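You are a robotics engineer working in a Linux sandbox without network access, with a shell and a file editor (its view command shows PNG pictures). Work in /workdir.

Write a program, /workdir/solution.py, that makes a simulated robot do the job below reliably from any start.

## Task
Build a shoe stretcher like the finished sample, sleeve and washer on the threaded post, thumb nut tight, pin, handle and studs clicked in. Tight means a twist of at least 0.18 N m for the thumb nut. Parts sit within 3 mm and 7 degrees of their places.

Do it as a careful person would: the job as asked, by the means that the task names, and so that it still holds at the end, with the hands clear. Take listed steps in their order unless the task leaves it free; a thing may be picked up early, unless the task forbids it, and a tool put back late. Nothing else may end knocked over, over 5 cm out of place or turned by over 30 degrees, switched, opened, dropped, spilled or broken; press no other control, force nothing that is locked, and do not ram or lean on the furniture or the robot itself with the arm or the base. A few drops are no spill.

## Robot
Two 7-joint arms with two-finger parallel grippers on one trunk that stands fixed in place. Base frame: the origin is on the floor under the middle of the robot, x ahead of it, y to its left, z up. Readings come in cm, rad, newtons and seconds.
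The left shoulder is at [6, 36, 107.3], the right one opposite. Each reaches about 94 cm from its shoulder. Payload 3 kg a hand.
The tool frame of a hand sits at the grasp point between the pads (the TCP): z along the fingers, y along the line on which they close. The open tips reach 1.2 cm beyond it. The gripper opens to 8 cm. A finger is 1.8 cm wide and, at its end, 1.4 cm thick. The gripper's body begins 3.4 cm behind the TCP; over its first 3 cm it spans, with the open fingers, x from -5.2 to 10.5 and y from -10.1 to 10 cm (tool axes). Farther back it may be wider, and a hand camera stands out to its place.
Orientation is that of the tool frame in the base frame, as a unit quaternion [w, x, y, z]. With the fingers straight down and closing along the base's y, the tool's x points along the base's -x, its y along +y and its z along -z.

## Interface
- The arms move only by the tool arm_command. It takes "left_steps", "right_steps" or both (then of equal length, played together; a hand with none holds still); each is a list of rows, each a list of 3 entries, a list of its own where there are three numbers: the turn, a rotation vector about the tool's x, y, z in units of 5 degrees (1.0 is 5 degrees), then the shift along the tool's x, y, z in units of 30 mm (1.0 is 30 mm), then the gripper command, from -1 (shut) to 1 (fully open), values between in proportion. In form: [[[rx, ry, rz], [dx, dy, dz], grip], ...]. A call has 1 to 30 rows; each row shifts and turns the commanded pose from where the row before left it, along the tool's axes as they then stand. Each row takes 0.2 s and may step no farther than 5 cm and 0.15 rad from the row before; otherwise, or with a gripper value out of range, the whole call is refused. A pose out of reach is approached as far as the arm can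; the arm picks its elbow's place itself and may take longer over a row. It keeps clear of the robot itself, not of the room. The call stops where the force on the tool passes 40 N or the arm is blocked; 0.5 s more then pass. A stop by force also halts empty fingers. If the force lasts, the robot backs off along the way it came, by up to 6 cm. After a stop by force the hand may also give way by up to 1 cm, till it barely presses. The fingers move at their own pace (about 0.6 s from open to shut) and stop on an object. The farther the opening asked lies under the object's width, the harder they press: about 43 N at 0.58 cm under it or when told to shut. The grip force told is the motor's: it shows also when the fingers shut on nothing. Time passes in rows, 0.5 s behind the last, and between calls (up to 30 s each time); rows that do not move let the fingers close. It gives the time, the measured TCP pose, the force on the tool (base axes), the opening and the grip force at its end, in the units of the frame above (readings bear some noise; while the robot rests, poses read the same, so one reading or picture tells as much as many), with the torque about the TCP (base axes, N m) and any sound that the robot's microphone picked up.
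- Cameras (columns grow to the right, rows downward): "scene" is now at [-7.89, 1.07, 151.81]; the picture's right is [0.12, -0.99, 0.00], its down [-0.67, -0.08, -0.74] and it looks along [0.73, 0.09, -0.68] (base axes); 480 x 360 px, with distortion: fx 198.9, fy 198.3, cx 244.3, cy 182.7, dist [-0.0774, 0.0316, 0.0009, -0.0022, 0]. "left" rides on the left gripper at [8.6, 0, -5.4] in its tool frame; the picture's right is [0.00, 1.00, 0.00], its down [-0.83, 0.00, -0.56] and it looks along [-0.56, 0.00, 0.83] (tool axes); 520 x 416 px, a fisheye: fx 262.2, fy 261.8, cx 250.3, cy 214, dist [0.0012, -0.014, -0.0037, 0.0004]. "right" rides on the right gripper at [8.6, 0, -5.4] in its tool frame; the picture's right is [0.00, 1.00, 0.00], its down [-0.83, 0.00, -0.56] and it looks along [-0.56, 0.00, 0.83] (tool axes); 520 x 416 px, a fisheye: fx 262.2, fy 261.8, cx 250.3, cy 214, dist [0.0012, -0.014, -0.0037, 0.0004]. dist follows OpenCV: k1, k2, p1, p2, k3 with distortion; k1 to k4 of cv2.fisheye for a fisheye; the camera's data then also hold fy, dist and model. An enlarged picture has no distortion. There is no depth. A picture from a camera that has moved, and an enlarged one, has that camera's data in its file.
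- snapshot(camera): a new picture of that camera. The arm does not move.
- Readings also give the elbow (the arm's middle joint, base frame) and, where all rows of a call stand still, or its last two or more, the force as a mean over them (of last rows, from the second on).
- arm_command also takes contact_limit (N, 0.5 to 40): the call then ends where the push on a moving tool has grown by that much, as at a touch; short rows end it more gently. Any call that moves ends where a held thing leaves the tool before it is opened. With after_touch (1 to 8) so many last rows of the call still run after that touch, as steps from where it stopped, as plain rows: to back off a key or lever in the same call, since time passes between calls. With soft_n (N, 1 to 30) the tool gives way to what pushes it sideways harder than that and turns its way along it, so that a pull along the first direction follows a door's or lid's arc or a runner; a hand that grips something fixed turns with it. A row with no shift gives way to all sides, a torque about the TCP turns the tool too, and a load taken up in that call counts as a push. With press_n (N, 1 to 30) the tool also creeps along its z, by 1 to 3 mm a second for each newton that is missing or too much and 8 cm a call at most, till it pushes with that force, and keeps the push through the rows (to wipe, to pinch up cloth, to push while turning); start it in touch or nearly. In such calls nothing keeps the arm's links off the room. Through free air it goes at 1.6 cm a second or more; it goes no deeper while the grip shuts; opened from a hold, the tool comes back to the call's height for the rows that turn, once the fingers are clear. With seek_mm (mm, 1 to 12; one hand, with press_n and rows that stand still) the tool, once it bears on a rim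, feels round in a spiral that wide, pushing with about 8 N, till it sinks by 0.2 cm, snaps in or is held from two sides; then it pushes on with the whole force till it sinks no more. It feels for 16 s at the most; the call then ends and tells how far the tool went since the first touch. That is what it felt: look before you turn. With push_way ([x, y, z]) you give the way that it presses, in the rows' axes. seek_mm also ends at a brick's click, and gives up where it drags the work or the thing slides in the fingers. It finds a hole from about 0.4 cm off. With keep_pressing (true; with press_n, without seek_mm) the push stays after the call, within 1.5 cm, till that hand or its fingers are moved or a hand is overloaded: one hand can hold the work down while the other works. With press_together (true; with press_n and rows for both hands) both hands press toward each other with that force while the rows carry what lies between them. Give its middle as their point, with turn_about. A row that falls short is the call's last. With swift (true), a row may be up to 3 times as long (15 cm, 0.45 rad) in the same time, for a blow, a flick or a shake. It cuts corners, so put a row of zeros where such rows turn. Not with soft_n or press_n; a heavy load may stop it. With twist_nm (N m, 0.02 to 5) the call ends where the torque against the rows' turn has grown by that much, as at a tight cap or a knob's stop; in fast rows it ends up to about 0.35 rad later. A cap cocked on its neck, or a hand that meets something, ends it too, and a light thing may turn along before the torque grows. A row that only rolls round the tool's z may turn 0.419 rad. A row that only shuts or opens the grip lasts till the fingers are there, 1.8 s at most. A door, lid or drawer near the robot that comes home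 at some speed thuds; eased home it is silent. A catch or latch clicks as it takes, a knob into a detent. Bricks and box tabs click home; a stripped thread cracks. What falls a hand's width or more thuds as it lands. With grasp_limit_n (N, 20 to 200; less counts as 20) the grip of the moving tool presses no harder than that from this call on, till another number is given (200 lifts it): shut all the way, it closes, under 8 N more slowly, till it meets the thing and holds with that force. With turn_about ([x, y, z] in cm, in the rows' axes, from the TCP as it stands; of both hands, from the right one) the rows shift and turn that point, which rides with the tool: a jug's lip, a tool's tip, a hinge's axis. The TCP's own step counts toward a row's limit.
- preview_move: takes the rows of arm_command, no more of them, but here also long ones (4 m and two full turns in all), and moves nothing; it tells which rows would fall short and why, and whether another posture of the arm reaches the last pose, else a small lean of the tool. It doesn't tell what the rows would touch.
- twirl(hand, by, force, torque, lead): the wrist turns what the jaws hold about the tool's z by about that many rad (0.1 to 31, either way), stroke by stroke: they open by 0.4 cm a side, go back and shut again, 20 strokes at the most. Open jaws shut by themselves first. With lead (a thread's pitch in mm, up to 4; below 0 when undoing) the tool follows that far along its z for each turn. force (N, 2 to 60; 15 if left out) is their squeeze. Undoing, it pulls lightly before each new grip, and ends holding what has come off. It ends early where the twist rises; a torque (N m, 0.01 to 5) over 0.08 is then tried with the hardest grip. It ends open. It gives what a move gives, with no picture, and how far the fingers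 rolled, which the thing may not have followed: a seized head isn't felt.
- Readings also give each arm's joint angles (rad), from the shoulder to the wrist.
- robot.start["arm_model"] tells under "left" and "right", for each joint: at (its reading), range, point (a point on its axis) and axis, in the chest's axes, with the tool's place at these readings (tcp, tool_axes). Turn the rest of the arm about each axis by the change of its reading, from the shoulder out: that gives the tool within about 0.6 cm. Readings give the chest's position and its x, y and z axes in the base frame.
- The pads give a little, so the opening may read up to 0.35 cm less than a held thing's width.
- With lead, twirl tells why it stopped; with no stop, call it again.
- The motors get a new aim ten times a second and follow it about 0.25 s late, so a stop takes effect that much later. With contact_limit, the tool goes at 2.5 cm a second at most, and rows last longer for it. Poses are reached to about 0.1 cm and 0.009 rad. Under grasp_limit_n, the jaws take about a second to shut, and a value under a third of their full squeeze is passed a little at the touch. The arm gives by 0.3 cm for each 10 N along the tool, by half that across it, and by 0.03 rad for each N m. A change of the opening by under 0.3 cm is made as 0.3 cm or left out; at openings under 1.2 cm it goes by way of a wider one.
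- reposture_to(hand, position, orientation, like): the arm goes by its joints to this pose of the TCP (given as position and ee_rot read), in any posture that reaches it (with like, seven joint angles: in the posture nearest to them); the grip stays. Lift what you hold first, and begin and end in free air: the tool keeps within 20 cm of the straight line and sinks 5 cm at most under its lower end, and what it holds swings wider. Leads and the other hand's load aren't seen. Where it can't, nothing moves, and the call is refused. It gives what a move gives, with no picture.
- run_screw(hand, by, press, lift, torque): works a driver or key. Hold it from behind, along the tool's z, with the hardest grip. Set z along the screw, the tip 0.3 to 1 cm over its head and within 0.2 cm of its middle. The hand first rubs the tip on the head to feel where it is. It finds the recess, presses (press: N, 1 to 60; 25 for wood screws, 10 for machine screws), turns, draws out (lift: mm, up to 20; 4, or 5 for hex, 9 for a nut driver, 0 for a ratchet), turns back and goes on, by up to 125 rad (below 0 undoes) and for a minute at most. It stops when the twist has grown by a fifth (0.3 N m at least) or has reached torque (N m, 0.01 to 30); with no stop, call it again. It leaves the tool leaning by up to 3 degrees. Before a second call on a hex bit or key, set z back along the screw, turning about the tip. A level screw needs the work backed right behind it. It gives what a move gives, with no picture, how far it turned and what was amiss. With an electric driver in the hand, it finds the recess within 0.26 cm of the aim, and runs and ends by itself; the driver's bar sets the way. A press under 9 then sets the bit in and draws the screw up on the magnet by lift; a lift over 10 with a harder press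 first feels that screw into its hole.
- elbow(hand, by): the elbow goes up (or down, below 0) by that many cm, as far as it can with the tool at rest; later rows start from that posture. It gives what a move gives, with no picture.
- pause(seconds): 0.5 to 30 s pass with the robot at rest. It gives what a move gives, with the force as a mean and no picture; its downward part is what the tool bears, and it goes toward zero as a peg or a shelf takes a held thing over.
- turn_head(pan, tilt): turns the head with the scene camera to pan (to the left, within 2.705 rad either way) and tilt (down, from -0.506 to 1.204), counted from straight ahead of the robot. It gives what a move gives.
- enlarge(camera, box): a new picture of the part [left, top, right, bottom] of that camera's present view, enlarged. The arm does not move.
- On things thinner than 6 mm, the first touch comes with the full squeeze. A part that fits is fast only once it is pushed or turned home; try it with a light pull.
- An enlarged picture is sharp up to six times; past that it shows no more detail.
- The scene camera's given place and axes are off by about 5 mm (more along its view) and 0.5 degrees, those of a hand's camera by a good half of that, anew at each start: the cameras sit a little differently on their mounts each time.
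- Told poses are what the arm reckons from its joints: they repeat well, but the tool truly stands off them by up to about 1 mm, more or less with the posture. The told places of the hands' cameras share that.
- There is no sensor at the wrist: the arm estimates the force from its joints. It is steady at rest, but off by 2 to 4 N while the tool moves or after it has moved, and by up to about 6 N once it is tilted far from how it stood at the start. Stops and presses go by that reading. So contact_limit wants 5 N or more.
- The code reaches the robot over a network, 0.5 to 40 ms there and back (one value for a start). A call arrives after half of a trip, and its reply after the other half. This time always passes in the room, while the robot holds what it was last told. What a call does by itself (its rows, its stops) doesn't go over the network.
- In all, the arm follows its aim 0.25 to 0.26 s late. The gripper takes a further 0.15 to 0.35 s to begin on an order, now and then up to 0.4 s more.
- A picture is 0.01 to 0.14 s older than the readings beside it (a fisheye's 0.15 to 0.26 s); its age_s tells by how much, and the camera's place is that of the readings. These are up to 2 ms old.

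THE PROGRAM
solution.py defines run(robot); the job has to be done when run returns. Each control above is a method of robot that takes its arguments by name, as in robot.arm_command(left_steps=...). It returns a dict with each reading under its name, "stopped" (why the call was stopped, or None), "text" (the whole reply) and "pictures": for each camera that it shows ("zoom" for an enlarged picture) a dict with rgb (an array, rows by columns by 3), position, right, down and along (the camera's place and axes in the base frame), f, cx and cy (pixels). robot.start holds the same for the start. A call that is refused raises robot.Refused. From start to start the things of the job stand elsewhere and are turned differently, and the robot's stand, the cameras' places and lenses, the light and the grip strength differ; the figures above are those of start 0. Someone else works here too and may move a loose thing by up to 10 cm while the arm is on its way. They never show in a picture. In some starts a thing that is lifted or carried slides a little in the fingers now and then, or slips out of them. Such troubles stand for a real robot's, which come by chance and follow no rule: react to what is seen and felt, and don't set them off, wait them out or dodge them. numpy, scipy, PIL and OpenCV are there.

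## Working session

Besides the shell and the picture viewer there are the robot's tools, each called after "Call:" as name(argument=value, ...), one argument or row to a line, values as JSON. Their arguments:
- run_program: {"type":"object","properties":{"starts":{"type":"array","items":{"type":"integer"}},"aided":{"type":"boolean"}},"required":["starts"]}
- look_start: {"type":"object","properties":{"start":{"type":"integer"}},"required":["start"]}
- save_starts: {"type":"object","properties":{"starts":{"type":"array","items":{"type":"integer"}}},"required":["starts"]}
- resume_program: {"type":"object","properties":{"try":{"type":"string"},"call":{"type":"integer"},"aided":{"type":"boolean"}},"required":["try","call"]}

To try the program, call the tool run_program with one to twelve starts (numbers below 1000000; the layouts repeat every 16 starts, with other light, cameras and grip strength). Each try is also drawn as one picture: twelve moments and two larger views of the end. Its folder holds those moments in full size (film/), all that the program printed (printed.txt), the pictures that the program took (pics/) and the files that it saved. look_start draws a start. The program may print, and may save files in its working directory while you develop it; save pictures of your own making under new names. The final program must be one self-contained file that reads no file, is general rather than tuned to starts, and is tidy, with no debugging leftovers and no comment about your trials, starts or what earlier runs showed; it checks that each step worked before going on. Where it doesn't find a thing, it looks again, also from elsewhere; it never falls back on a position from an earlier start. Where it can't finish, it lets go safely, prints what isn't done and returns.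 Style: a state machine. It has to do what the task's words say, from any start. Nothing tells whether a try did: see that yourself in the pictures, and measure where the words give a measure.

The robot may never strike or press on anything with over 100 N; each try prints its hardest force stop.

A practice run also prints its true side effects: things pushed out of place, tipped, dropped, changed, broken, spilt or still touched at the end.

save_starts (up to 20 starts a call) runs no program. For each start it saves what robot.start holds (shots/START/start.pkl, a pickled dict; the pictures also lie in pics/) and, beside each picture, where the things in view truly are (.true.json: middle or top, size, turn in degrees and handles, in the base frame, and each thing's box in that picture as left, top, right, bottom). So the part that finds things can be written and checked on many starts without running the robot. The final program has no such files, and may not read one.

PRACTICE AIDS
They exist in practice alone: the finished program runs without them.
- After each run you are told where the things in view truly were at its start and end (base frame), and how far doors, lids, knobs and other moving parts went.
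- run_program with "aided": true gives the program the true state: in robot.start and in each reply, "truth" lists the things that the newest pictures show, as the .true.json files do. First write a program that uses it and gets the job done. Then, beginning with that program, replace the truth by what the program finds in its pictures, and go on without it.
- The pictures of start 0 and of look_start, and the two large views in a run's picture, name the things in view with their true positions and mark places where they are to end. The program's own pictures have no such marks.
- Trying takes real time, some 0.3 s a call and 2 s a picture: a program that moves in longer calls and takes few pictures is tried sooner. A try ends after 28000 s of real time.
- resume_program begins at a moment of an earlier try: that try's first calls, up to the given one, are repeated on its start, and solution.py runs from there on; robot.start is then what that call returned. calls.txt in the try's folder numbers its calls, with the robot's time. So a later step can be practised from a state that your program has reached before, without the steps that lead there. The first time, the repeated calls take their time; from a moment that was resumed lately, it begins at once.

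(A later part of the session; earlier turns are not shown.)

```bash
cd /workdir && ls -la . src dev runs
```

```text
.:
total 92
drwxr-xr-x  8 agent agent  4096 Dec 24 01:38 .
drwxr-xr-x 22 root  root   4096 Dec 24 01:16 ..
-rw-r--r--  1 agent agent   446 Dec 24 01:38 build.py
drwxr-xr-x  2 agent agent  4096 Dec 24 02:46 dev
drwxr-xr-x  5 agent agent  4096 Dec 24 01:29 pics
drwxr-xr-x 25 agent agent  4096 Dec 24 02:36 runs
drwxr-xr-x 18 agent agent  4096 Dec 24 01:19 shots
-rw-r--r--  1 agent agent 41455 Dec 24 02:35 solution.py
drwxr-xr-x  2 agent agent  4096 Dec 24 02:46 src
drwxr-xr-x  3 agent agent  4096 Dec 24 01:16 start0
-rw-r--r--  1 agent agent   557 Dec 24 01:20 tab.py
-rw-r--r--  1 agent agent   649 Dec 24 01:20 tab2.py

dev:
total 124
drwxr-xr-x 2 agent agent 4096 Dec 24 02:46 .
drwxr-xr-x 8 agent agent 4096 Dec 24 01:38 ..
-rw-r--r-- 1 agent agent 1531 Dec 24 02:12 am5.py
-rw-r--r-- 1 agent agent 3352 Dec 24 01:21 base.py
-rw-r--r-- 1 agent agent 4054 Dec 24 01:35 bundle.py
-rw-r--r-- 1 agent agent  963 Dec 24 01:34 core.py
-rw-r--r-- 1 agent agent  786 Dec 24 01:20 ex1.py
-rw-r--r-- 1 agent agent 1148 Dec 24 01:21 ex2.py
-rw-r--r-- 1 agent agent 1570 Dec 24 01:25 ex3.py
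-rw-r--r-- 1 agent agent 1191 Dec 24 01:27 ex4.py
-rw-r--r-- 1 agent agent  438 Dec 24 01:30 ex5.py
-rw-r--r-- 1 agent agent 1100 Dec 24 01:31 ex6.py
-rw-r--r-- 1 agent agent 3132 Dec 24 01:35 fing.pkl
-rw-r--r-- 1 agent agent 3908 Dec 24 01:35 fingers.py
-rw-r--r-- 1 agent agent 2420 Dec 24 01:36 fit5.py
-rw-r--r-- 1 agent agent 1768 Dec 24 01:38 hooks.py
-rw-r--r-- 1 agent agent 4198 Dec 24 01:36 models.py
-rw-r--r-- 1 agent agent  626 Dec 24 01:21 mont.py
-rw-r--r-- 1 agent agent  611 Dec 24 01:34 mount.py
-rw-r--r-- 1 agent agent 3642 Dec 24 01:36 o5.pkl
-rw-r--r-- 1 agent agent  957 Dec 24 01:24 ortho0.py
-rw-r--r-- 1 agent agent 3737 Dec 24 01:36 par.json
-rw-r--r-- 1 agent agent 4544 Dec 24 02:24 px.py
-rw-r--r-- 1 agent agent  727 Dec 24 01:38 px1.py
-rw-r--r-- 1 agent agent 4141 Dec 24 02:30 px2.py
-rw-r--r-- 1 agent agent 2491 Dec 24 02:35 px3.py
-rw-r--r-- 1 agent agent 1118 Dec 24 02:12 t_chain.py
-rw-r--r-- 1 agent agent 1670 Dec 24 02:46 t_search.py

runs:
total 100
drwxr-xr-x 25 agent agent 4096 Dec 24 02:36 .
drwxr-xr-x  8 agent agent 4096 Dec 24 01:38 ..
drwxr-xr-x  3 agent agent 4096 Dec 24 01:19 002_start1
drwxr-xr-x  4 agent agent 4096 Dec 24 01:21 003_start5
drwxr-xr-x  4 agent agent 4096 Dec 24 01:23 004_start5
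drwxr-xr-x  4 agent agent 4096 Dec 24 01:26 005_start6
drwxr-xr-x  4 agent agent 4096 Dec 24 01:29 006_start5
drwxr-xr-x  3 agent agent 4096 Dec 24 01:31 007_start5
drwxr-xr-x  4 agent agent 4096 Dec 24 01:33 008_start0
drwxr-xr-x  4 agent agent 4096 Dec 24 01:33 008_start2
drwxr-xr-x  4 agent agent 4096 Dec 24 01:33 008_start3
drwxr-xr-x  4 agent agent 4096 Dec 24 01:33 008_start4
drwxr-xr-x  4 agent agent 4096 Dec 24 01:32 008_start6
drwxr-xr-x  4 agent agent 4096 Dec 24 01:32 008_start9
drwxr-xr-x  4 agent agent 4096 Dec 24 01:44 009_start5
drwxr-xr-x  4 agent agent 4096 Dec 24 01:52 010_start5
drwxr-xr-x  4 agent agent 4096 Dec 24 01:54 011_start5
drwxr-xr-x  4 agent agent 4096 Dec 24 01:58 012_start5
drwxr-xr-x  4 agent agent 4096 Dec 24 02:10 013_start5
drwxr-xr-x  4 agent agent 4096 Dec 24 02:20 014_start5
drwxr-xr-x  4 agent agent 4096 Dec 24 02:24 015_start5
drwxr-xr-x  4 agent agent 4096 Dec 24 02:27 016_start5
drwxr-xr-x  4 agent agent 4096 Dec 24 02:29 017_start5
drwxr-xr-x  4 agent agent 4096 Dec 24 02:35 018_start5
drwxr-xr-x  4 agent agent 4096 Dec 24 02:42 019_start5

src:
total 80
drwxr-xr-x 2 agent agent  4096 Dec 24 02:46 .
drwxr-xr-x 8 agent agent  4096 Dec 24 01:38 ..
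-rw-r--r-- 1 agent agent   320 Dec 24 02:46 00_head.py
-rw-r--r-- 1 agent agent  1735 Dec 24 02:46 10_geometry.py
-rw-r--r-- 1 agent agent  8229 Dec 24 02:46 20_shapes.py
-rw-r--r-- 1 agent agent  6456 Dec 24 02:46 25_parts.py
-rw-r--r-- 1 agent agent 12348 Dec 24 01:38 30_vision.py
-rw-r--r-- 1 agent agent  6778 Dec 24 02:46 32_search.py
-rw-r--r-- 1 agent agent  3578 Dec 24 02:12 35_chain.py
-rw-r--r-- 1 agent agent  5792 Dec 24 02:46 40_arm.py
-rw-r--r-- 1 agent agent  5644 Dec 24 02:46 50_bench.py
```

```bash
cd /workdir && cat src/00_head.py src/10_geometry.py src/20_shapes.py
```

```text
"""Builds a shoe stretcher like the finished sample."""

import functools
import itertools
from collections import Counter, namedtuple
from dataclasses import dataclass

import cv2
import numpy as np
from scipy.linalg import block_diag
from scipy.spatial import ConvexHull
from scipy.spatial.transform import Rotation


# ---------------------------------------------------------------- geometry

X, Y, Z = np.eye(3)
SAME = np.eye(4)
DOWN = np.diag([-1.0, 1.0, -1.0, 1.0])


def unit(v):
    return v / (np.linalg.norm(v, axis=-1, keepdims=True) + 1e-12)


def pose(p=(0, 0, 0), R=None):
    T = np.eye(4)
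    T[:3, 3] = p
    if R is not None:
        T[:3, :3] = R
    return T


def turn(v):
    """The pose that only turns, by the rotation vector v."""
    return pose(R=cv2.Rodrigues(np.asarray(v, float))[0])


def rotvec(T):
    return Rotation.from_matrix(T[:3, :3]).as_rotvec()


def inverse(T):
    return pose(-T[:3, :3].T @ T[:3, 3], T[:3, :3].T)


def apply(T, points):
    return np.asarray(points, float) @ T[:3, :3].T + T[:3, 3]


def about(point, v):
    """The motion that turns by the rotation vector v round a point."""
    return pose(point) @ turn(v) @ pose(-np.asarray(point, float))


def angle_between(a, b):
    return np.arctan2(np.linalg.norm(np.cross(a, b)), np.dot(a, b))


def swing(a, b):
    """The shortest rotation vector that takes direction a to direction b."""
    return unit(np.cross(a, b)) * angle_between(a, b)


def wrap(angle, period=2 * np.pi):
    return (angle + period / 2) % period - period / 2


def yaw_of(T):
    return np.arctan2(T[1, 0] - T[0, 1], T[0, 0] + T[1, 1])


def flat(x, y, z, yaw):
    return pose((x, y, z)) @ turn(Z * yaw)


def raised(T, height):
    return pose(Z * height) @ T


def blend(A, B, share):
    return pose(A[:3, 3] + share * (B[:3, 3] - A[:3, 3]),
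                (A @ turn(share * rotvec(inverse(A) @ B)))[:3, :3])


def apart(A, B):
    """Distance and angle between two poses."""
    return np.linalg.norm(A[:3, 3] - B[:3, 3]), np.linalg.norm(rotvec(inverse(A) @ B))


# ---------------------------------------------------------------- shapes

WOOD, BRASS, RED, BLUE, STEEL, BLACK = range(6)


def box(xs, ys, zs):
    return np.array(list(itertools.product(xs, ys, zs)), float)


def in_box(points, low, high):
    return ((points > low) & (points < high)).all(-1)


def circle(radius, z, x=0.0, y=0.0, sides=24):
    a = np.arange(sides) * 2 * np.pi / sides
    return np.stack([x + radius * np.cos(a), y + radius * np.sin(a), np.full(sides, z)], 1)


def lathe(profile, x=0.0, y=0.0, sides=24):
    """The corners of a round solid, from its (radius, height) pairs."""
    return np.vstack([circle(r, z, x, y, sides) for r, z in profile])


class Shape:
    """A rigid thing: convex solids (corners, material) and the rims of its
    holes (outline, normal, material), with points along all their edges."""

    SPACING = 0.15

    def __init__(self, solids, rims=()):
        self.corners = np.vstack([s[0] for s in solids] + [r[0] for r in rims])
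        self.solids, self.rims, edges, first = [], rims, [], 0
        for owner, (corners, material) in enumerate(solids):
            hull = ConvexHull(corners)
            self.solids.append((corners, np.unique(hull.equations.round(5), axis=0), material))
            normals = hull.equations[:, :3]
            for i, (face, neighbours) in enumerate(zip(hull.simplices, hull.neighbors)):
                for k, j in enumerate(neighbours):
                    if i < j and normals[i] @ normals[j] < 0.99999:
                        edges.append((first + face[k - 1], first + face[k - 2],
                                      normals[i], normals[j], material, owner))
            first += len(corners)
        for outline, normal, material in rims:
            edges += [(first + k, first + (k + 1) % len(outline), normal, normal, material, -1)
                      for k in range(len(outline))]
            first += len(outline)
        self._sample_edges(*(np.array(column) for column in zip(*edges)))
        self.low, self.high = self.corners.min(0), self.corners.max(0)
        self.middle = (self.low + self.high) / 2
        self.radius = np.linalg.norm(self.corners - self.middle, axis=1).max()

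    def _sample_edges(self, a, b, side_a, side_b, material, owner):
        span = self.corners[b] - self.corners[a]
        length = np.linalg.norm(span, axis=1)
        count = np.ceil(length / self.SPACING).astype(int)
        edge = np.repeat(np.arange(len(a)), count)
        share = np.concatenate([(np.arange(n) + 0.5) / n for n in count])
        points = self.corners[a[edge]] + share[:, None] * span[edge]
        outside = np.ones(len(points), bool)
        for k, (_, planes, _) in enumerate(self.solids):
            buried = (points @ planes[:, :3].T + planes[:, 3]).max(1) < 0.005
            outside &= ~buried | (owner[edge] == k) | (owner[edge] < 0)
        edge = edge[outside]
        self.anchors = a[edge], b[edge], share[outside]  #DEV
        self.points, self.tangents = points[outside], unit(span)[edge]
        self.sides = side_a[edge], side_b[edge]
        self.lengths, self.materials = (length / count)[edge], material[edge]
        self.on_rim = owner[edge] < 0
        self.sharp = self.on_rim | ((side_a * side_b).sum(1)[edge] < 0.62)

    def probe(self, points, margin):
        """The material that lies within the margin of each point, or -1."""
        found = np.full(len(points), -1)
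        near = np.flatnonzero(in_box(points, self.low - margin, self.high + margin))
        for corners, planes, material in self.solids if len(near) else ():
            close = near[in_box(points[near], corners.min(0) - margin, corners.max(0) + margin)]
            found[close[(points[close] @ planes[:, :3].T + planes[:, 3]).max(1) < margin]] = material
        return found


# The frame's own axes: the origin on the table under the post, y toward the toe.
PLATE_TOP, RAIL_TOP, POST_TOP, DOWEL_TOP = 0.3, 1.8, 4.83, 3.73
DOWEL_X, STUD_X, STUD_Y = 1.9, 1.7, 4.2
PIN_Y, HANDLE_Y, RAIL_TIP_Y = -12.5, -17.6, -18.9


def frame_shape():
    sheet = (PLATE_TOP - 0.04, PLATE_TOP - 0.01)
    solids = [box((-2.49, 2.49), (-2.99, 4.98), sheet),
              box((-1.1, 1.1), (-8.47, -2.99), sheet),
              box((-0.69, 0.69), (-3.98, -2.62), (sheet[1], 1.26)),
              np.vstack([box((-0.69, 0.69), (-18.44, -2.62), (1.26, RAIL_TOP)),
                         box((-0.4, 0.4), (RAIL_TIP_Y,), (1.4, 1.66))]),
              box((-1.08, 1.08), (-9.94, -9.51), (0.96, 2.18)),
              lathe([(0.29, sheet[1]), (0.29, POST_TOP - 0.16), (0.205, POST_TOP)], sides=16)]
    for side in (-1, 1):
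        for x, y, top in ((DOWEL_X, 0, DOWEL_TOP), (STUD_X, STUD_Y, 1.21)):
            solids.append(lathe([(0.3, sheet[1]), (0.3, top - 0.22), (0.183, top)], side * x, y, 16))
    return Shape([(corners, STEEL) for corners in solids],
                 [(circle(0.373, RAIL_TOP, 0, y), Z, STEEL) for y in (PIN_Y, HANDLE_Y)])


def bores(radius, height, places, material):
    """The rims at both ends of upright holes."""
    return [(circle(radius, z, x, y), normal, material)
            for x, y in places for z, normal in ((height, Z), (0, -Z))]


def ring_shape(radius, height, bore, material):
    return Shape([(lathe([(radius, 0), (radius, height)]), material)],
                 bores(bore, height, [(0, 0)], material))


def toe_shape(side):
    sections = []
    for y, outer in zip((-1.8, -0.3, 0.6, 1.5, 2.4, 3.4, 4.4, 5.4, 6.0, 7.3, 8.6, 9.98),
                        (2.99, 3.0, 3.23, 3.42, 3.53, 3.47, 3.27, 3.01, 2.77, 2.1, 1.37, 0.62)):
        inner = np.interp(y, (-1.8, 9.98), (0.93, 0.12))
        top = np.interp(y, (6.0, 9.98), (2.8, 0.84))
        sections.append([(side * (inner + (outer - inner) * out), y, top * up) for out, up in (
            (0, 0), (0, 1), (1.008, 0), (1.0, 0.42), (0.951, 0.7), (0.77, 1))])
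    sections = np.array(sections)
    return Shape([(piece.reshape(-1, 3), WOOD) for piece in (sections[:2], sections[1:])],
                 bores(0.351, 2.8, [(side * DOWEL_X, 0), (side * STUD_X, STUD_Y)], WOOD))


def heel_shape():
    corners = [(side * half * narrowing, y, z) for side in (-1, 1)
               for y, half in ((-2.5, 1.23), (-2, 1.71), (-1.3, 2.08), (-0.4, 2.295), (2.5, 2.3))
               for z, narrowing in ((0, 1), (2.0, 1), (3.03, 0.963), (4.0, 0.752))]
    mouths = [(np.array([(-0.776, y, 1.2), (0.776, y, 1.2), (0.776, y, 1.89), (-0.776, y, 1.89)]),
               Y * np.sign(y), WOOD) for y in (-2.5, 2.5)]
    return Shape([(np.array(corners), WOOD)], [(circle(0.358, 4.0), Z, WOOD)] + mouths)


def shank(top, length):
    return lathe([(0.29, top), (0.29, top - length + 0.19), (0.175, top - length)], sides=16)


def handle_shape():
    bar = lathe([(0.6, -3.2), (0.802, -2.89), (0.802, 2.89), (0.6, 3.2)])[:, [2, 0, 1]]
    return Shape([(bar, WOOD), (lathe([(0.396, -2.39), (0.396, 0)], sides=16), STEEL),
                  (lathe([(0.646, -3.0), (0.646, -2.6), (0.396, -2.39)], sides=16), STEEL),
                  (shank(-3.0, 1.2), STEEL)])


SHAPES = {
    "frame": frame_shape(),
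    "sleeve": ring_shape(0.704, 2.7, 0.344, BRASS),
    "left toe": toe_shape(-1),
    "right toe": toe_shape(1),
    "bridge": Shape([(box((-2.69, 2.69), (-0.89, 0.89), (0, 0.35)), BLUE)],
                    bores(0.382, 0.35, [(-DOWEL_X, 0), (0, 0), (DOWEL_X, 0)], BLUE)),
    "washer": ring_shape(0.9, 0.25, 0.35, STEEL),
    "nut": Shape([(lathe([(1.4, 0.5), (1.4, 1.4)], sides=12), BRASS),
                  (lathe([(0.7, 0), (0.7, 0.5)]), BRASS)], bores(0.328, 1.4, [(0, 0)], BRASS)),
    "heel": heel_shape(),
    "pin": Shape([(lathe([(0.845, 0), (0.845, 1.03), (0.756, 1.19)]), BLACK),
                  (shank(0, 2.8), STEEL)]),
    "handle": handle_shape(),
    "stud": Shape([(lathe([(0.897, 0), (0.897, 0.7), (0.66, 1.055), (0.36, 1.185)]), RED),
                   (shank(0, 0.9), RED)]),
    "peg block": Shape([(box((-13.45, 13.45), (-1.79, 1.79), (0, 2.2)), WOOD),
                        (box((10.55, 11.75), (-1.79, 1.79), (2.2, 2.9)), WOOD)],
                       [(circle(0.37, 2.2, x), Z, WOOD) for x in (4.5, -2.0, -6.8, -11.5)]),
    "rest block": Shape([(box((-1.49, 1.49), (-1.99, 1.99), (0, 1.2)), WOOD)]),
}
```

```bash
cd /workdir && cat src/25_parts.py src/30_vision.py
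```

```text
# ---------------------------------------------------------------- parts

TABLE = 76.0
TILTS = (0, 15, -15, 30, -30, 45)
PAD_MIDDLE, PAD_HALF = 0.33, 0.88

# The tool's pose in a part's axes, the width between the pads, how much the grasp
# is disliked, and whether the fingertips have to feel for what the part lies on.
Grasp = namedtuple("Grasp", "tool width cost shallow")


def grasps(width, xy, floor, yaws, tilts=TILTS, rest=SAME, cost=0.0):
    """Grasps from above on a part at rest, with the fingertips down to the height floor."""
    result = []
    for yaw, tilt in itertools.product(np.radians(yaws), np.radians(tilts)):
        height = floor + PAD_HALF * (np.cos(tilt) + abs(np.sin(tilt)))
        tool = flat(*xy, height, yaw) @ DOWN @ turn(Y * tilt) @ pose(-Z * PAD_MIDDLE)
        result.append(Grasp(inverse(rest) @ tool, width, cost + 2 * abs(tilt), 0 < floor < 0.1))
    return tuple(result)


@dataclass(eq=False)
class Kind:
    """What is known beforehand about a thing."""

    shape: Shape
    turns: int = 1             # it looks the same so many times in a turn about its z
    rests: tuple = (SAME,)     # how it may lie on the table
    grasps: tuple = ()
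    seat: tuple = None         # its place in the frame's axes
    way: tuple = (0, 0, 1)     # from where it comes to its seat
    entry: float = 0.0         # how far from its seat it meets the frame
    loose: float = 0.0         # how far from its seat it may be let go
    fastening: str = None

    def alike(self):
        return np.array([turn(Z * 2 * np.pi * k / self.turns) for k in range(self.turns)])

    def before_seat(self, distance):
        return pose(self.seat + np.multiply(self.way, distance))


def on_side(height, dip=0.0):
    """A round part on its side, its top toward x, its foot dipped by some degrees."""
    return pose(Z * height) @ turn(Y * np.radians(90 - dip))


def toe_kind(name, side):
    return Kind(SHAPES[name], seat=(0, 0, PLATE_TOP), entry=DOWEL_TOP - PLATE_TOP, loose=0.25,
                grasps=grasps(2.9, (side * 2.05, 2.9), 1.2, (side * 4 - 90, side * 4 + 90))
                + grasps(2.1, (side * 1.95, -1.7), 1.6, (side * 2 - 90, side * 2 + 90), (0,), cost=1.5)
                + grasps(2.1, (side * 1.95, -1.95), 1.6, (side * 2 - 90, side * 2 + 90), (15, -15),
                         cost=2.5))


def peg_kind(name, width, floor, side, head, **more):
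    """A round part that is taken by its head, upright or from its side."""
    return Kind(SHAPES[name], 24, grasps=grasps(width, (0, 0), floor, (0,))
                + grasps(width, (head, 0), 0.12, (0, 180), (0, -20, -30, 30, 45), side, 1.0), **more)


def handle_kind():
    lying = pose(Z * 0.8) @ turn(X * np.radians(87))
    leaning = [pose(Z * 1.3) @ about(Z * 0.8, Y * lean) @ lying for lean in (-0.42, 0.42)]
    holds = (grasps(1.6, (0, 0), -0.7, (0,))
             + grasps(6.4, (0, 0), 0.2, (90, -90), (0, -22, -30, 45), lying)
             + grasps(1.6, (1.9, 0), 0.2, (0, 180), rest=lying)
             + grasps(1.6, (-1.9, 0), 0.2, (0, 180), rest=lying))
    return Kind(SHAPES["handle"], 2, (lying, *leaning), holds, (0, HANDLE_Y, RAIL_TOP + 3.0),
                entry=1.2, loose=0.3, fastening="click")


def stud_kind(side):
    return peg_kind("stud", 1.8, 0.13, on_side(0.9), 0.8, rests=(on_side(0.9), on_side(0.75, 37)),
                    seat=(side * STUD_X, STUD_Y, 3.1), entry=0.9, loose=0.5, fastening="click")


# The parts in the order in which they go on the frame.
PARTS = {
    "sleeve": peg_kind("sleeve", 1.4, 1.5, on_side(0.7), 2.2, rests=(SAME, on_side(0.7)),
                       seat=(0, 0, PLATE_TOP), entry=POST_TOP - PLATE_TOP, loose=1.6),
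    "right toe": toe_kind("right toe", 1),
    "left toe": toe_kind("left toe", -1),
    "bridge": Kind(SHAPES["bridge"], 2, (SAME, pose(Z * 1.2)),
                   grasps(1.8, (0, 0), 0.06, (0,), (0,))
                   + grasps(5.4, (0, 0), -0.35, (90,), TILTS[:5], cost=0.3)
                   + grasps(5.4, (0, 0), 0.06, (90,), (0,), cost=1.0),
                   (0, 0, 3.1), entry=POST_TOP - 3.1, loose=0.3),
    "washer": Kind(SHAPES["washer"], 24, (SAME, pose(Z * 2.2)),
                   grasps(1.8, (0, 0), -0.25, (0,), TILTS[:5])
                   + grasps(1.8, (0, 0), 0.05, (0,), (0,), cost=2.0),
                   (0, 0, 3.45), entry=POST_TOP - 3.45, loose=0.45),
    "nut": Kind(SHAPES["nut"], 12, (SAME,), grasps(2.7, (0, 0), 0.4, (15,)),
                (0, 0, 3.7), entry=POST_TOP - 3.7, loose=0.75, fastening="thread"),
    "heel": Kind(SHAPES["heel"], 1, (SAME,), grasps(4.6, (0, 0.6), 1.3, (90, -90))
                 + grasps(5.0, (0, 0), 2.0, (0, 180), cost=0.5),
                 (0, PIN_Y, 0), way=(0, -1, 0), entry=PIN_Y + 2.5 - RAIL_TIP_Y),
    "pin": peg_kind("pin", 1.7, 0.15, on_side(0.84, 6), 0.7, rests=(on_side(0.84, 6),),
                    seat=(0, PIN_Y, 4.0), entry=2.8, loose=1.2, fastening="click"),
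    "handle": handle_kind(),
    "right stud": stud_kind(1),
    "left stud": stud_kind(-1),
}


def sample_shape():
    pieces = [(SHAPES["frame"], np.zeros(3))] + [(k.shape, k.seat) for k in PARTS.values()]
    return Shape([(corners + seat, material) for shape, seat in pieces
                  for corners, _, material in shape.solids])


KINDS = {
    "sample": Kind(sample_shape()),
    "peg block": Kind(SHAPES["peg block"]),
    "rest block": Kind(SHAPES["rest block"], 2),
    "frame": Kind(SHAPES["frame"], grasps=grasps(1.4, (0, -5.2), 0.7, (90, -90))
                  + grasps(1.4, (0, -7.7), 0.7, (90, -90), cost=1.0)
                  + grasps(0.6, (0, 0), 2.9, (0, 30, -30, 150, 180, 210), cost=2.0)),
    **PARTS,
}

# Where things are kept while they wait: on what, and at which pose in its axes.
STUD_HOLES = [("peg block", pose((x, 0, 2.2))) for x in (-6.8, -11.5)]
HOMES = {
    "washer": [("peg block", pose((11.2, 0, 2.9)))],
    "pin": [("peg block", pose((-2.0, 0, 2.8)))],
    "handle": [("peg block", pose((4.5, 0, 5.2)))],
    "right stud": STUD_HOLES,
    "left stud": STUD_HOLES,
    "rest block": [("bridge", pose(-Z * 1.2))],
}

# What stands in line with the sample and behind it, in its axes: its sign, the
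# stacks of shoe boxes, and the things on the desk.
BACKDROP = Shape([(box((-1.1, 3.1), (-31.6, -22.4), (0, 3.6)), BLACK),
                  (box((-0.6, 30), (-110, -34.5), (0, 27.2)), BLACK),
                  (box((6, 30), (-34.5, 16), (0, 8)), BLACK)])


# ---------------------------------------------------------------- pictures

WAYS = 10


class Picture:
    """One picture with its lens and the pose of its camera."""

    OPPONENT = np.array([[0.33, 0.40, 0.27], [0.55, 0.25, -0.80], [0.5, -0.5, 0.0]], np.float32)

    def __init__(self, data):
        axes = Rotation.from_matrix(np.array([data["right"], data["down"], data["along"]]).T)
        self.camera = pose(data["position"], axes.as_matrix())
        self.tool, self.hand = None, []
        self.focal = np.array([data["f"], data.get("fy", data["f"])])
        self.centre = np.array([data["cx"], data["cy"]])
        self.fisheye = data["dist"] if data.get("model") == "fisheye" else None
        self.rgb = np.asarray(data["rgb"], np.float32)
        self.size = np.array(self.rgb.shape[1::-1])
        self.tones = cv2.GaussianBlur(self.rgb @ self.OPPONENT.T, (0, 0), 0.8)

    def project(self, points):
        q = (points - self.camera[:3, 3]) @ self.camera[:3, :3]
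        if self.fisheye is None:
            return q[..., :2] / np.maximum(q[..., 2:], 0.1) * self.focal + self.centre
        off = np.linalg.norm(q[..., :2], axis=-1, keepdims=True) + 1e-9
        angle = np.arctan2(off, q[..., 2:])
        bent = angle * np.polyval([*self.fisheye[::-1], 1], np.minimum(angle, 1.3) ** 2)
        return q[..., :2] / off * bent * self.focal + self.centre

    def holds(self, pixels, margin=3):
        return ((pixels > margin) & (pixels < self.size - 1 - margin)).all(-1)

    def scale(self, point):
        """Pixels to the centimetre at a point."""
        return self.focal[0] / np.linalg.norm(point - self.camera[:3, 3])

    def edge_distance(self):
        """For each way that an edge may run, every pixel's distance from such an edge."""
        gx, gy = (cv2.Sobel(self.tones, -1, dx, 1 - dx) / 8 for dx in (1, 0))
        xx, xy, yy = (gx * gx).sum(2), (gx * gy).sum(2), (gy * gy).sum(2)
        slope, angle = np.sqrt(xx + yy), 0.5 * np.arctan2(2 * xy, xx - yy)
        floor = 0.8 + 2.5 * np.percentile(slope[::3, ::3], 35)
        edges = cv2.Canny(np.int16(32 * slope * np.cos(angle)), np.int16(32 * slope * np.sin(angle)),
                          32 * floor, 52 * floor, L2gradient=True) > 0
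        maps = []
        for k in range(WAYS):
            chosen = edges.copy()
            chosen[edges] = np.abs(wrap(angle[edges] - k * np.pi / WAYS, np.pi)) < 0.36
            maps.append(cv2.distanceTransform(np.uint8(~chosen), cv2.DIST_L2, 3))
        return np.minimum(maps, 60).astype(np.float16)

    def edge_gaps(self, pixels, normals):
        ways = np.round(np.arctan2(normals[:, 1], normals[:, 0]) * WAYS / np.pi).astype(int) % WAYS
        index = np.clip(pixels + 0.5, 0, self.size - 1).astype(int)
        return self.edge_distance[ways, index[..., 1], index[..., 0]].astype(np.float32)


def sample(image, pixels):
    grid = pixels.astype(np.float32).reshape(len(pixels), -1, 2)
    values = cv2.remap(image, grid, None, cv2.INTER_LINEAR, borderMode=cv2.BORDER_REPLICATE)
    return values.reshape(pixels.shape[:-1] + image.shape[2:])


def hidden(points, eye, bodies, slack=0.02):
    """Which of the points the bodies, pairs of shape and pose, hide from the eye."""
    result = np.zeros(len(points), bool)
    for shape, T in bodies:
        back = inverse(T)
        local, lens = apply(back, points), apply(back, eye)
        rays = unit(local - lens)
        for corners, planes, _ in shape.solids:
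            middle = corners.mean(0)
            passing = np.linalg.norm(np.cross(rays, middle - lens), axis=1)
            near = np.flatnonzero(
                ~result & (passing < np.linalg.norm(corners - middle, axis=1).max()))
            here = local[near] @ planes[:, :3].T + planes[:, 3] + slack
            there = planes[:, :3] @ lens + planes[:, 3] + slack
            crossing = here / (here - there + 1e-12)
            enter = np.where(here > 0, np.where(there > 0, 2.0, crossing), 0.0).max(1)
            leave = np.where((here <= 0) & (there > 0), crossing, 1.0).min(1)
            result[near] = enter < leave
    return result


class Outline:
    """The edges of some bodies that a picture should show."""

    def __init__(self, picture, bodies, others=(), spacing=3.0):
        eye = picture.camera[:3, 3]
        columns = []
        for shape, T in bodies:
            to_eye = unit(apply(inverse(T), eye) - shape.points)
            a, b = ((side * to_eye).sum(1) for side in shape.sides)
            border = (a > 0) != (b > 0)
            shown = np.flatnonzero(border | (shape.sharp & (np.minimum(a, b) > 0.12)))
            seen_length = shape.lengths[shown] * np.linalg.norm(
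                np.cross(shape.tangents[shown], to_eye[shown]), axis=1)
            run = np.cumsum(seen_length) * picture.scale(apply(T, shape.middle)) / spacing
            shown = shown[np.diff(np.floor(run), prepend=0) > 0]
            outward = shape.sides[0][shown] + shape.sides[1][shown]
            columns.append((apply(T, shape.points[shown]), shape.tangents[shown] @ T[:3, :3].T,
                            outward @ T[:3, :3].T, border[shown], shape.on_rim[shown],
                            shape.materials[shown]))
        columns = [np.concatenate(column) for column in zip(*columns)]
        free = ~hidden(columns[0], eye, bodies)
        self.whole = max(free.sum(), 1)
        free &= picture.holds(picture.project(columns[0]))
        free[free] = ~hidden(columns[0][free], eye, others)
        self.points, tangents, outward, self.border, self.on_rim, self.materials = (
            column[free] for column in columns)
        self.picture = picture
        self.pixels = picture.project(self.points)
        along = unit(picture.project(self.points + 0.01 * tangents) - self.pixels)
        normals = along[:, ::-1] * (1, -1)
        out = picture.project(self.points + 0.01 * outward) - self.pixels
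        self.normals = normals * np.where((normals * out).sum(1) < 0, -1, 1)[:, None]

    def jacobian(self, pivot):
        """How the pixels move with a shift of the bodies and a turn about the pivot."""
        shift = np.stack([self.picture.project(self.points + 1e-3 * e) - self.pixels
                          for e in np.eye(3)], 2) / 1e-3
        return np.concatenate([shift, np.cross((self.points - pivot)[:, None], shift)], 2)

    def scan(self, reach):
        """Finds the steps in tone that lie across each edge point."""
        offsets = np.arange(-reach - 2, reach + 3, dtype=float)
        lines = self.pixels[:, None] + offsets[:, None] * self.normals[:, None]
        along = (self.normals[:, ::-1] * (1, -1))[:, None]
        tones = sum(sample(self.picture.tones, lines + k * along) for k in (-1.5, 0, 1.5)) / 3
        slope = np.linalg.norm(tones[:, 2:] - tones[:, :-2], axis=2) / 2
        before, at, after = slope[:, :-2], slope[:, 1:-1], slope[:, 2:]
        floor = 0.6 + 2.0 * np.percentile(slope, 30)
        peak = (at > before) & (at >= after) & (at > floor)
        peak &= at > 0.4 * cv2.dilate(np.ascontiguousarray(at), np.ones((1, 9), np.uint8))
        self.steps = offsets[2:-2] + np.clip(
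            0.5 * (before - after) / np.minimum(before - 2 * at + after, -1e-6), -0.5, 0.5)
        self.strength = np.where(peak, at / (at + 2 * floor), 0.0)

    def match(self, moved, width):
        """For edge points moved along their normals: the way left to go, and its weight."""
        left = self.steps - moved[:, None]
        worth = self.strength * np.exp(-0.5 * (left / width) ** 2)
        rows, best = np.arange(len(left)), worth.argmax(1)
        return left[rows, best], worth[rows, best]


def freedom(shift, spin, axes=np.eye(4)):
    """How far a pose may be off: cm along and degrees about the three axes."""
    return block_diag(axes[:3, :3] * shift, axes[:3, :3] * np.radians(spin))


class Fit:
    """Fits the pose of a group of bodies to the edges in pictures.

    A sight is a picture, the bodies as they stand to the pose, and other bodies
    that may hide them. support is the share of the expected edges that was found,
    seen the share of all edges that were in view."""

    def __init__(self, sights, guess, pivot, basis, search=True):
        self.sights, self.guess, self.pivot, self.basis = sights, guess, pivot, basis
        self.pose, self.support, self.seen, self.rim_support = guess, 0.0, 0.0, 0.0
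        start, best = np.zeros(basis.shape[1]), -np.inf
        for state in self._search(start) if search else [start]:
            state, support, seen, rim_support = self._refine(state)
            merit = support - 0.004 * state @ state
            if merit > best:
                best, self.pose = merit, self._pose_at(state)
                self.support, self.seen, self.rim_support = support, seen, rim_support
            if self.support > 0.93:
                break

    def _pose_at(self, state):
        change = self.basis @ state
        return pose(change[:3]) @ about(self.pivot, change[3:]) @ self.guess

    def _outlines(self, state):
        T, pivot = self._pose_at(state), self.pivot + self.basis[:3] @ state
        outlines = [Outline(picture, [(shape, T @ P) for shape, P in bodies], others)
                    for picture, bodies, others in self.sights]
        return [(o, o.jacobian(pivot) @ self.basis) for o in outlines if len(o.points) > 8]

    def _search(self, start):
        """The few best poses from a random search that narrows round by round."""
        outlines = self._outlines(start)
        if not outlines:
            return []
        every = max(1, sum(len(o.points) for o, _ in outlines) // 140)
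        rows = np.concatenate([(J * o.normals[..., None]).sum(1) for o, J in outlines])
        stiffness, modes = np.linalg.eigh(rows.T @ rows / len(rows))
        stiffness = np.sqrt(np.abs(stiffness))
        random = np.random.default_rng(0)
        states = random.normal(size=(3000, len(start))) * random.uniform(0, 1.8, (3000, 1))
        for width in np.geomspace(max(0.3 * np.linalg.norm(stiffness), 2.5), 1.8, 6):
            score = np.concatenate([np.exp(-0.5 * (o.picture.edge_gaps(
                o.pixels[::every] + np.tensordot(states, J[::every], (1, 2)),
                o.normals[::every]) / width) ** 2) for o, J in outlines], 1).mean(1)
            states = states[np.argsort(0.004 * (states ** 2).sum(1) - score)[:400]]
            leaders = distinct(states, states @ modes * stiffness, 1.3 * width, 12)
            steps = random.normal(size=(len(leaders), 90, len(start)))
            steps[:, 0] = 0
            steps *= np.minimum(0.45 * width / (stiffness + 1e-9), 0.5)
            states = (leaders[:, None] + steps @ modes.T).reshape(-1, len(start))
        return leaders[:3]

    def _refine(self, state):
        for widths in ((3.0, 2.2, 1.6), (2.0, 1.4, 1.2), (1.2, 1.2, 1.2)):
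            outlines, begin = self._outlines(state), state
            if not outlines:
                return state, 0.0, 0.0, 0.0
            for outline, _ in outlines:
                outline.scan(10)
            for width in widths:
                normal, pull, found = np.eye(len(state)), -state, []
                for outline, J in outlines:
                    rows = (J * outline.normals[..., None]).sum(1)
                    slack = np.hypot(1, 0.007 * outline.picture.scale(outline.points[0]))
                    left, weight = outline.match(rows @ (state - begin), width * slack)
                    normal += rows.T @ (rows * weight[:, None]) / slack ** 2
                    pull = pull + rows.T @ (weight * left) / slack ** 2
                    found.append((weight > 0.1) & (np.abs(left) < 1.3 * slack))
                state = state + np.linalg.solve(normal, pull)
        found = np.concatenate(found)
        on_rim = np.concatenate([o.on_rim for o, _ in outlines])
        return (state, found.mean(), len(found) / sum(o.whole for o, _ in outlines),
                found[on_rim].mean() if on_rim.any() else 1.0)


def distinct(items, places, distance, count):
    """The first few items whose places lie a distance apart."""
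    free, chosen = np.ones(len(items), bool), []
    while free.any() and len(chosen) < count:
        chosen.append(free.argmax())
        free &= np.linalg.norm(places - places[chosen[-1]], axis=1) > distance
    return items[chosen]
```

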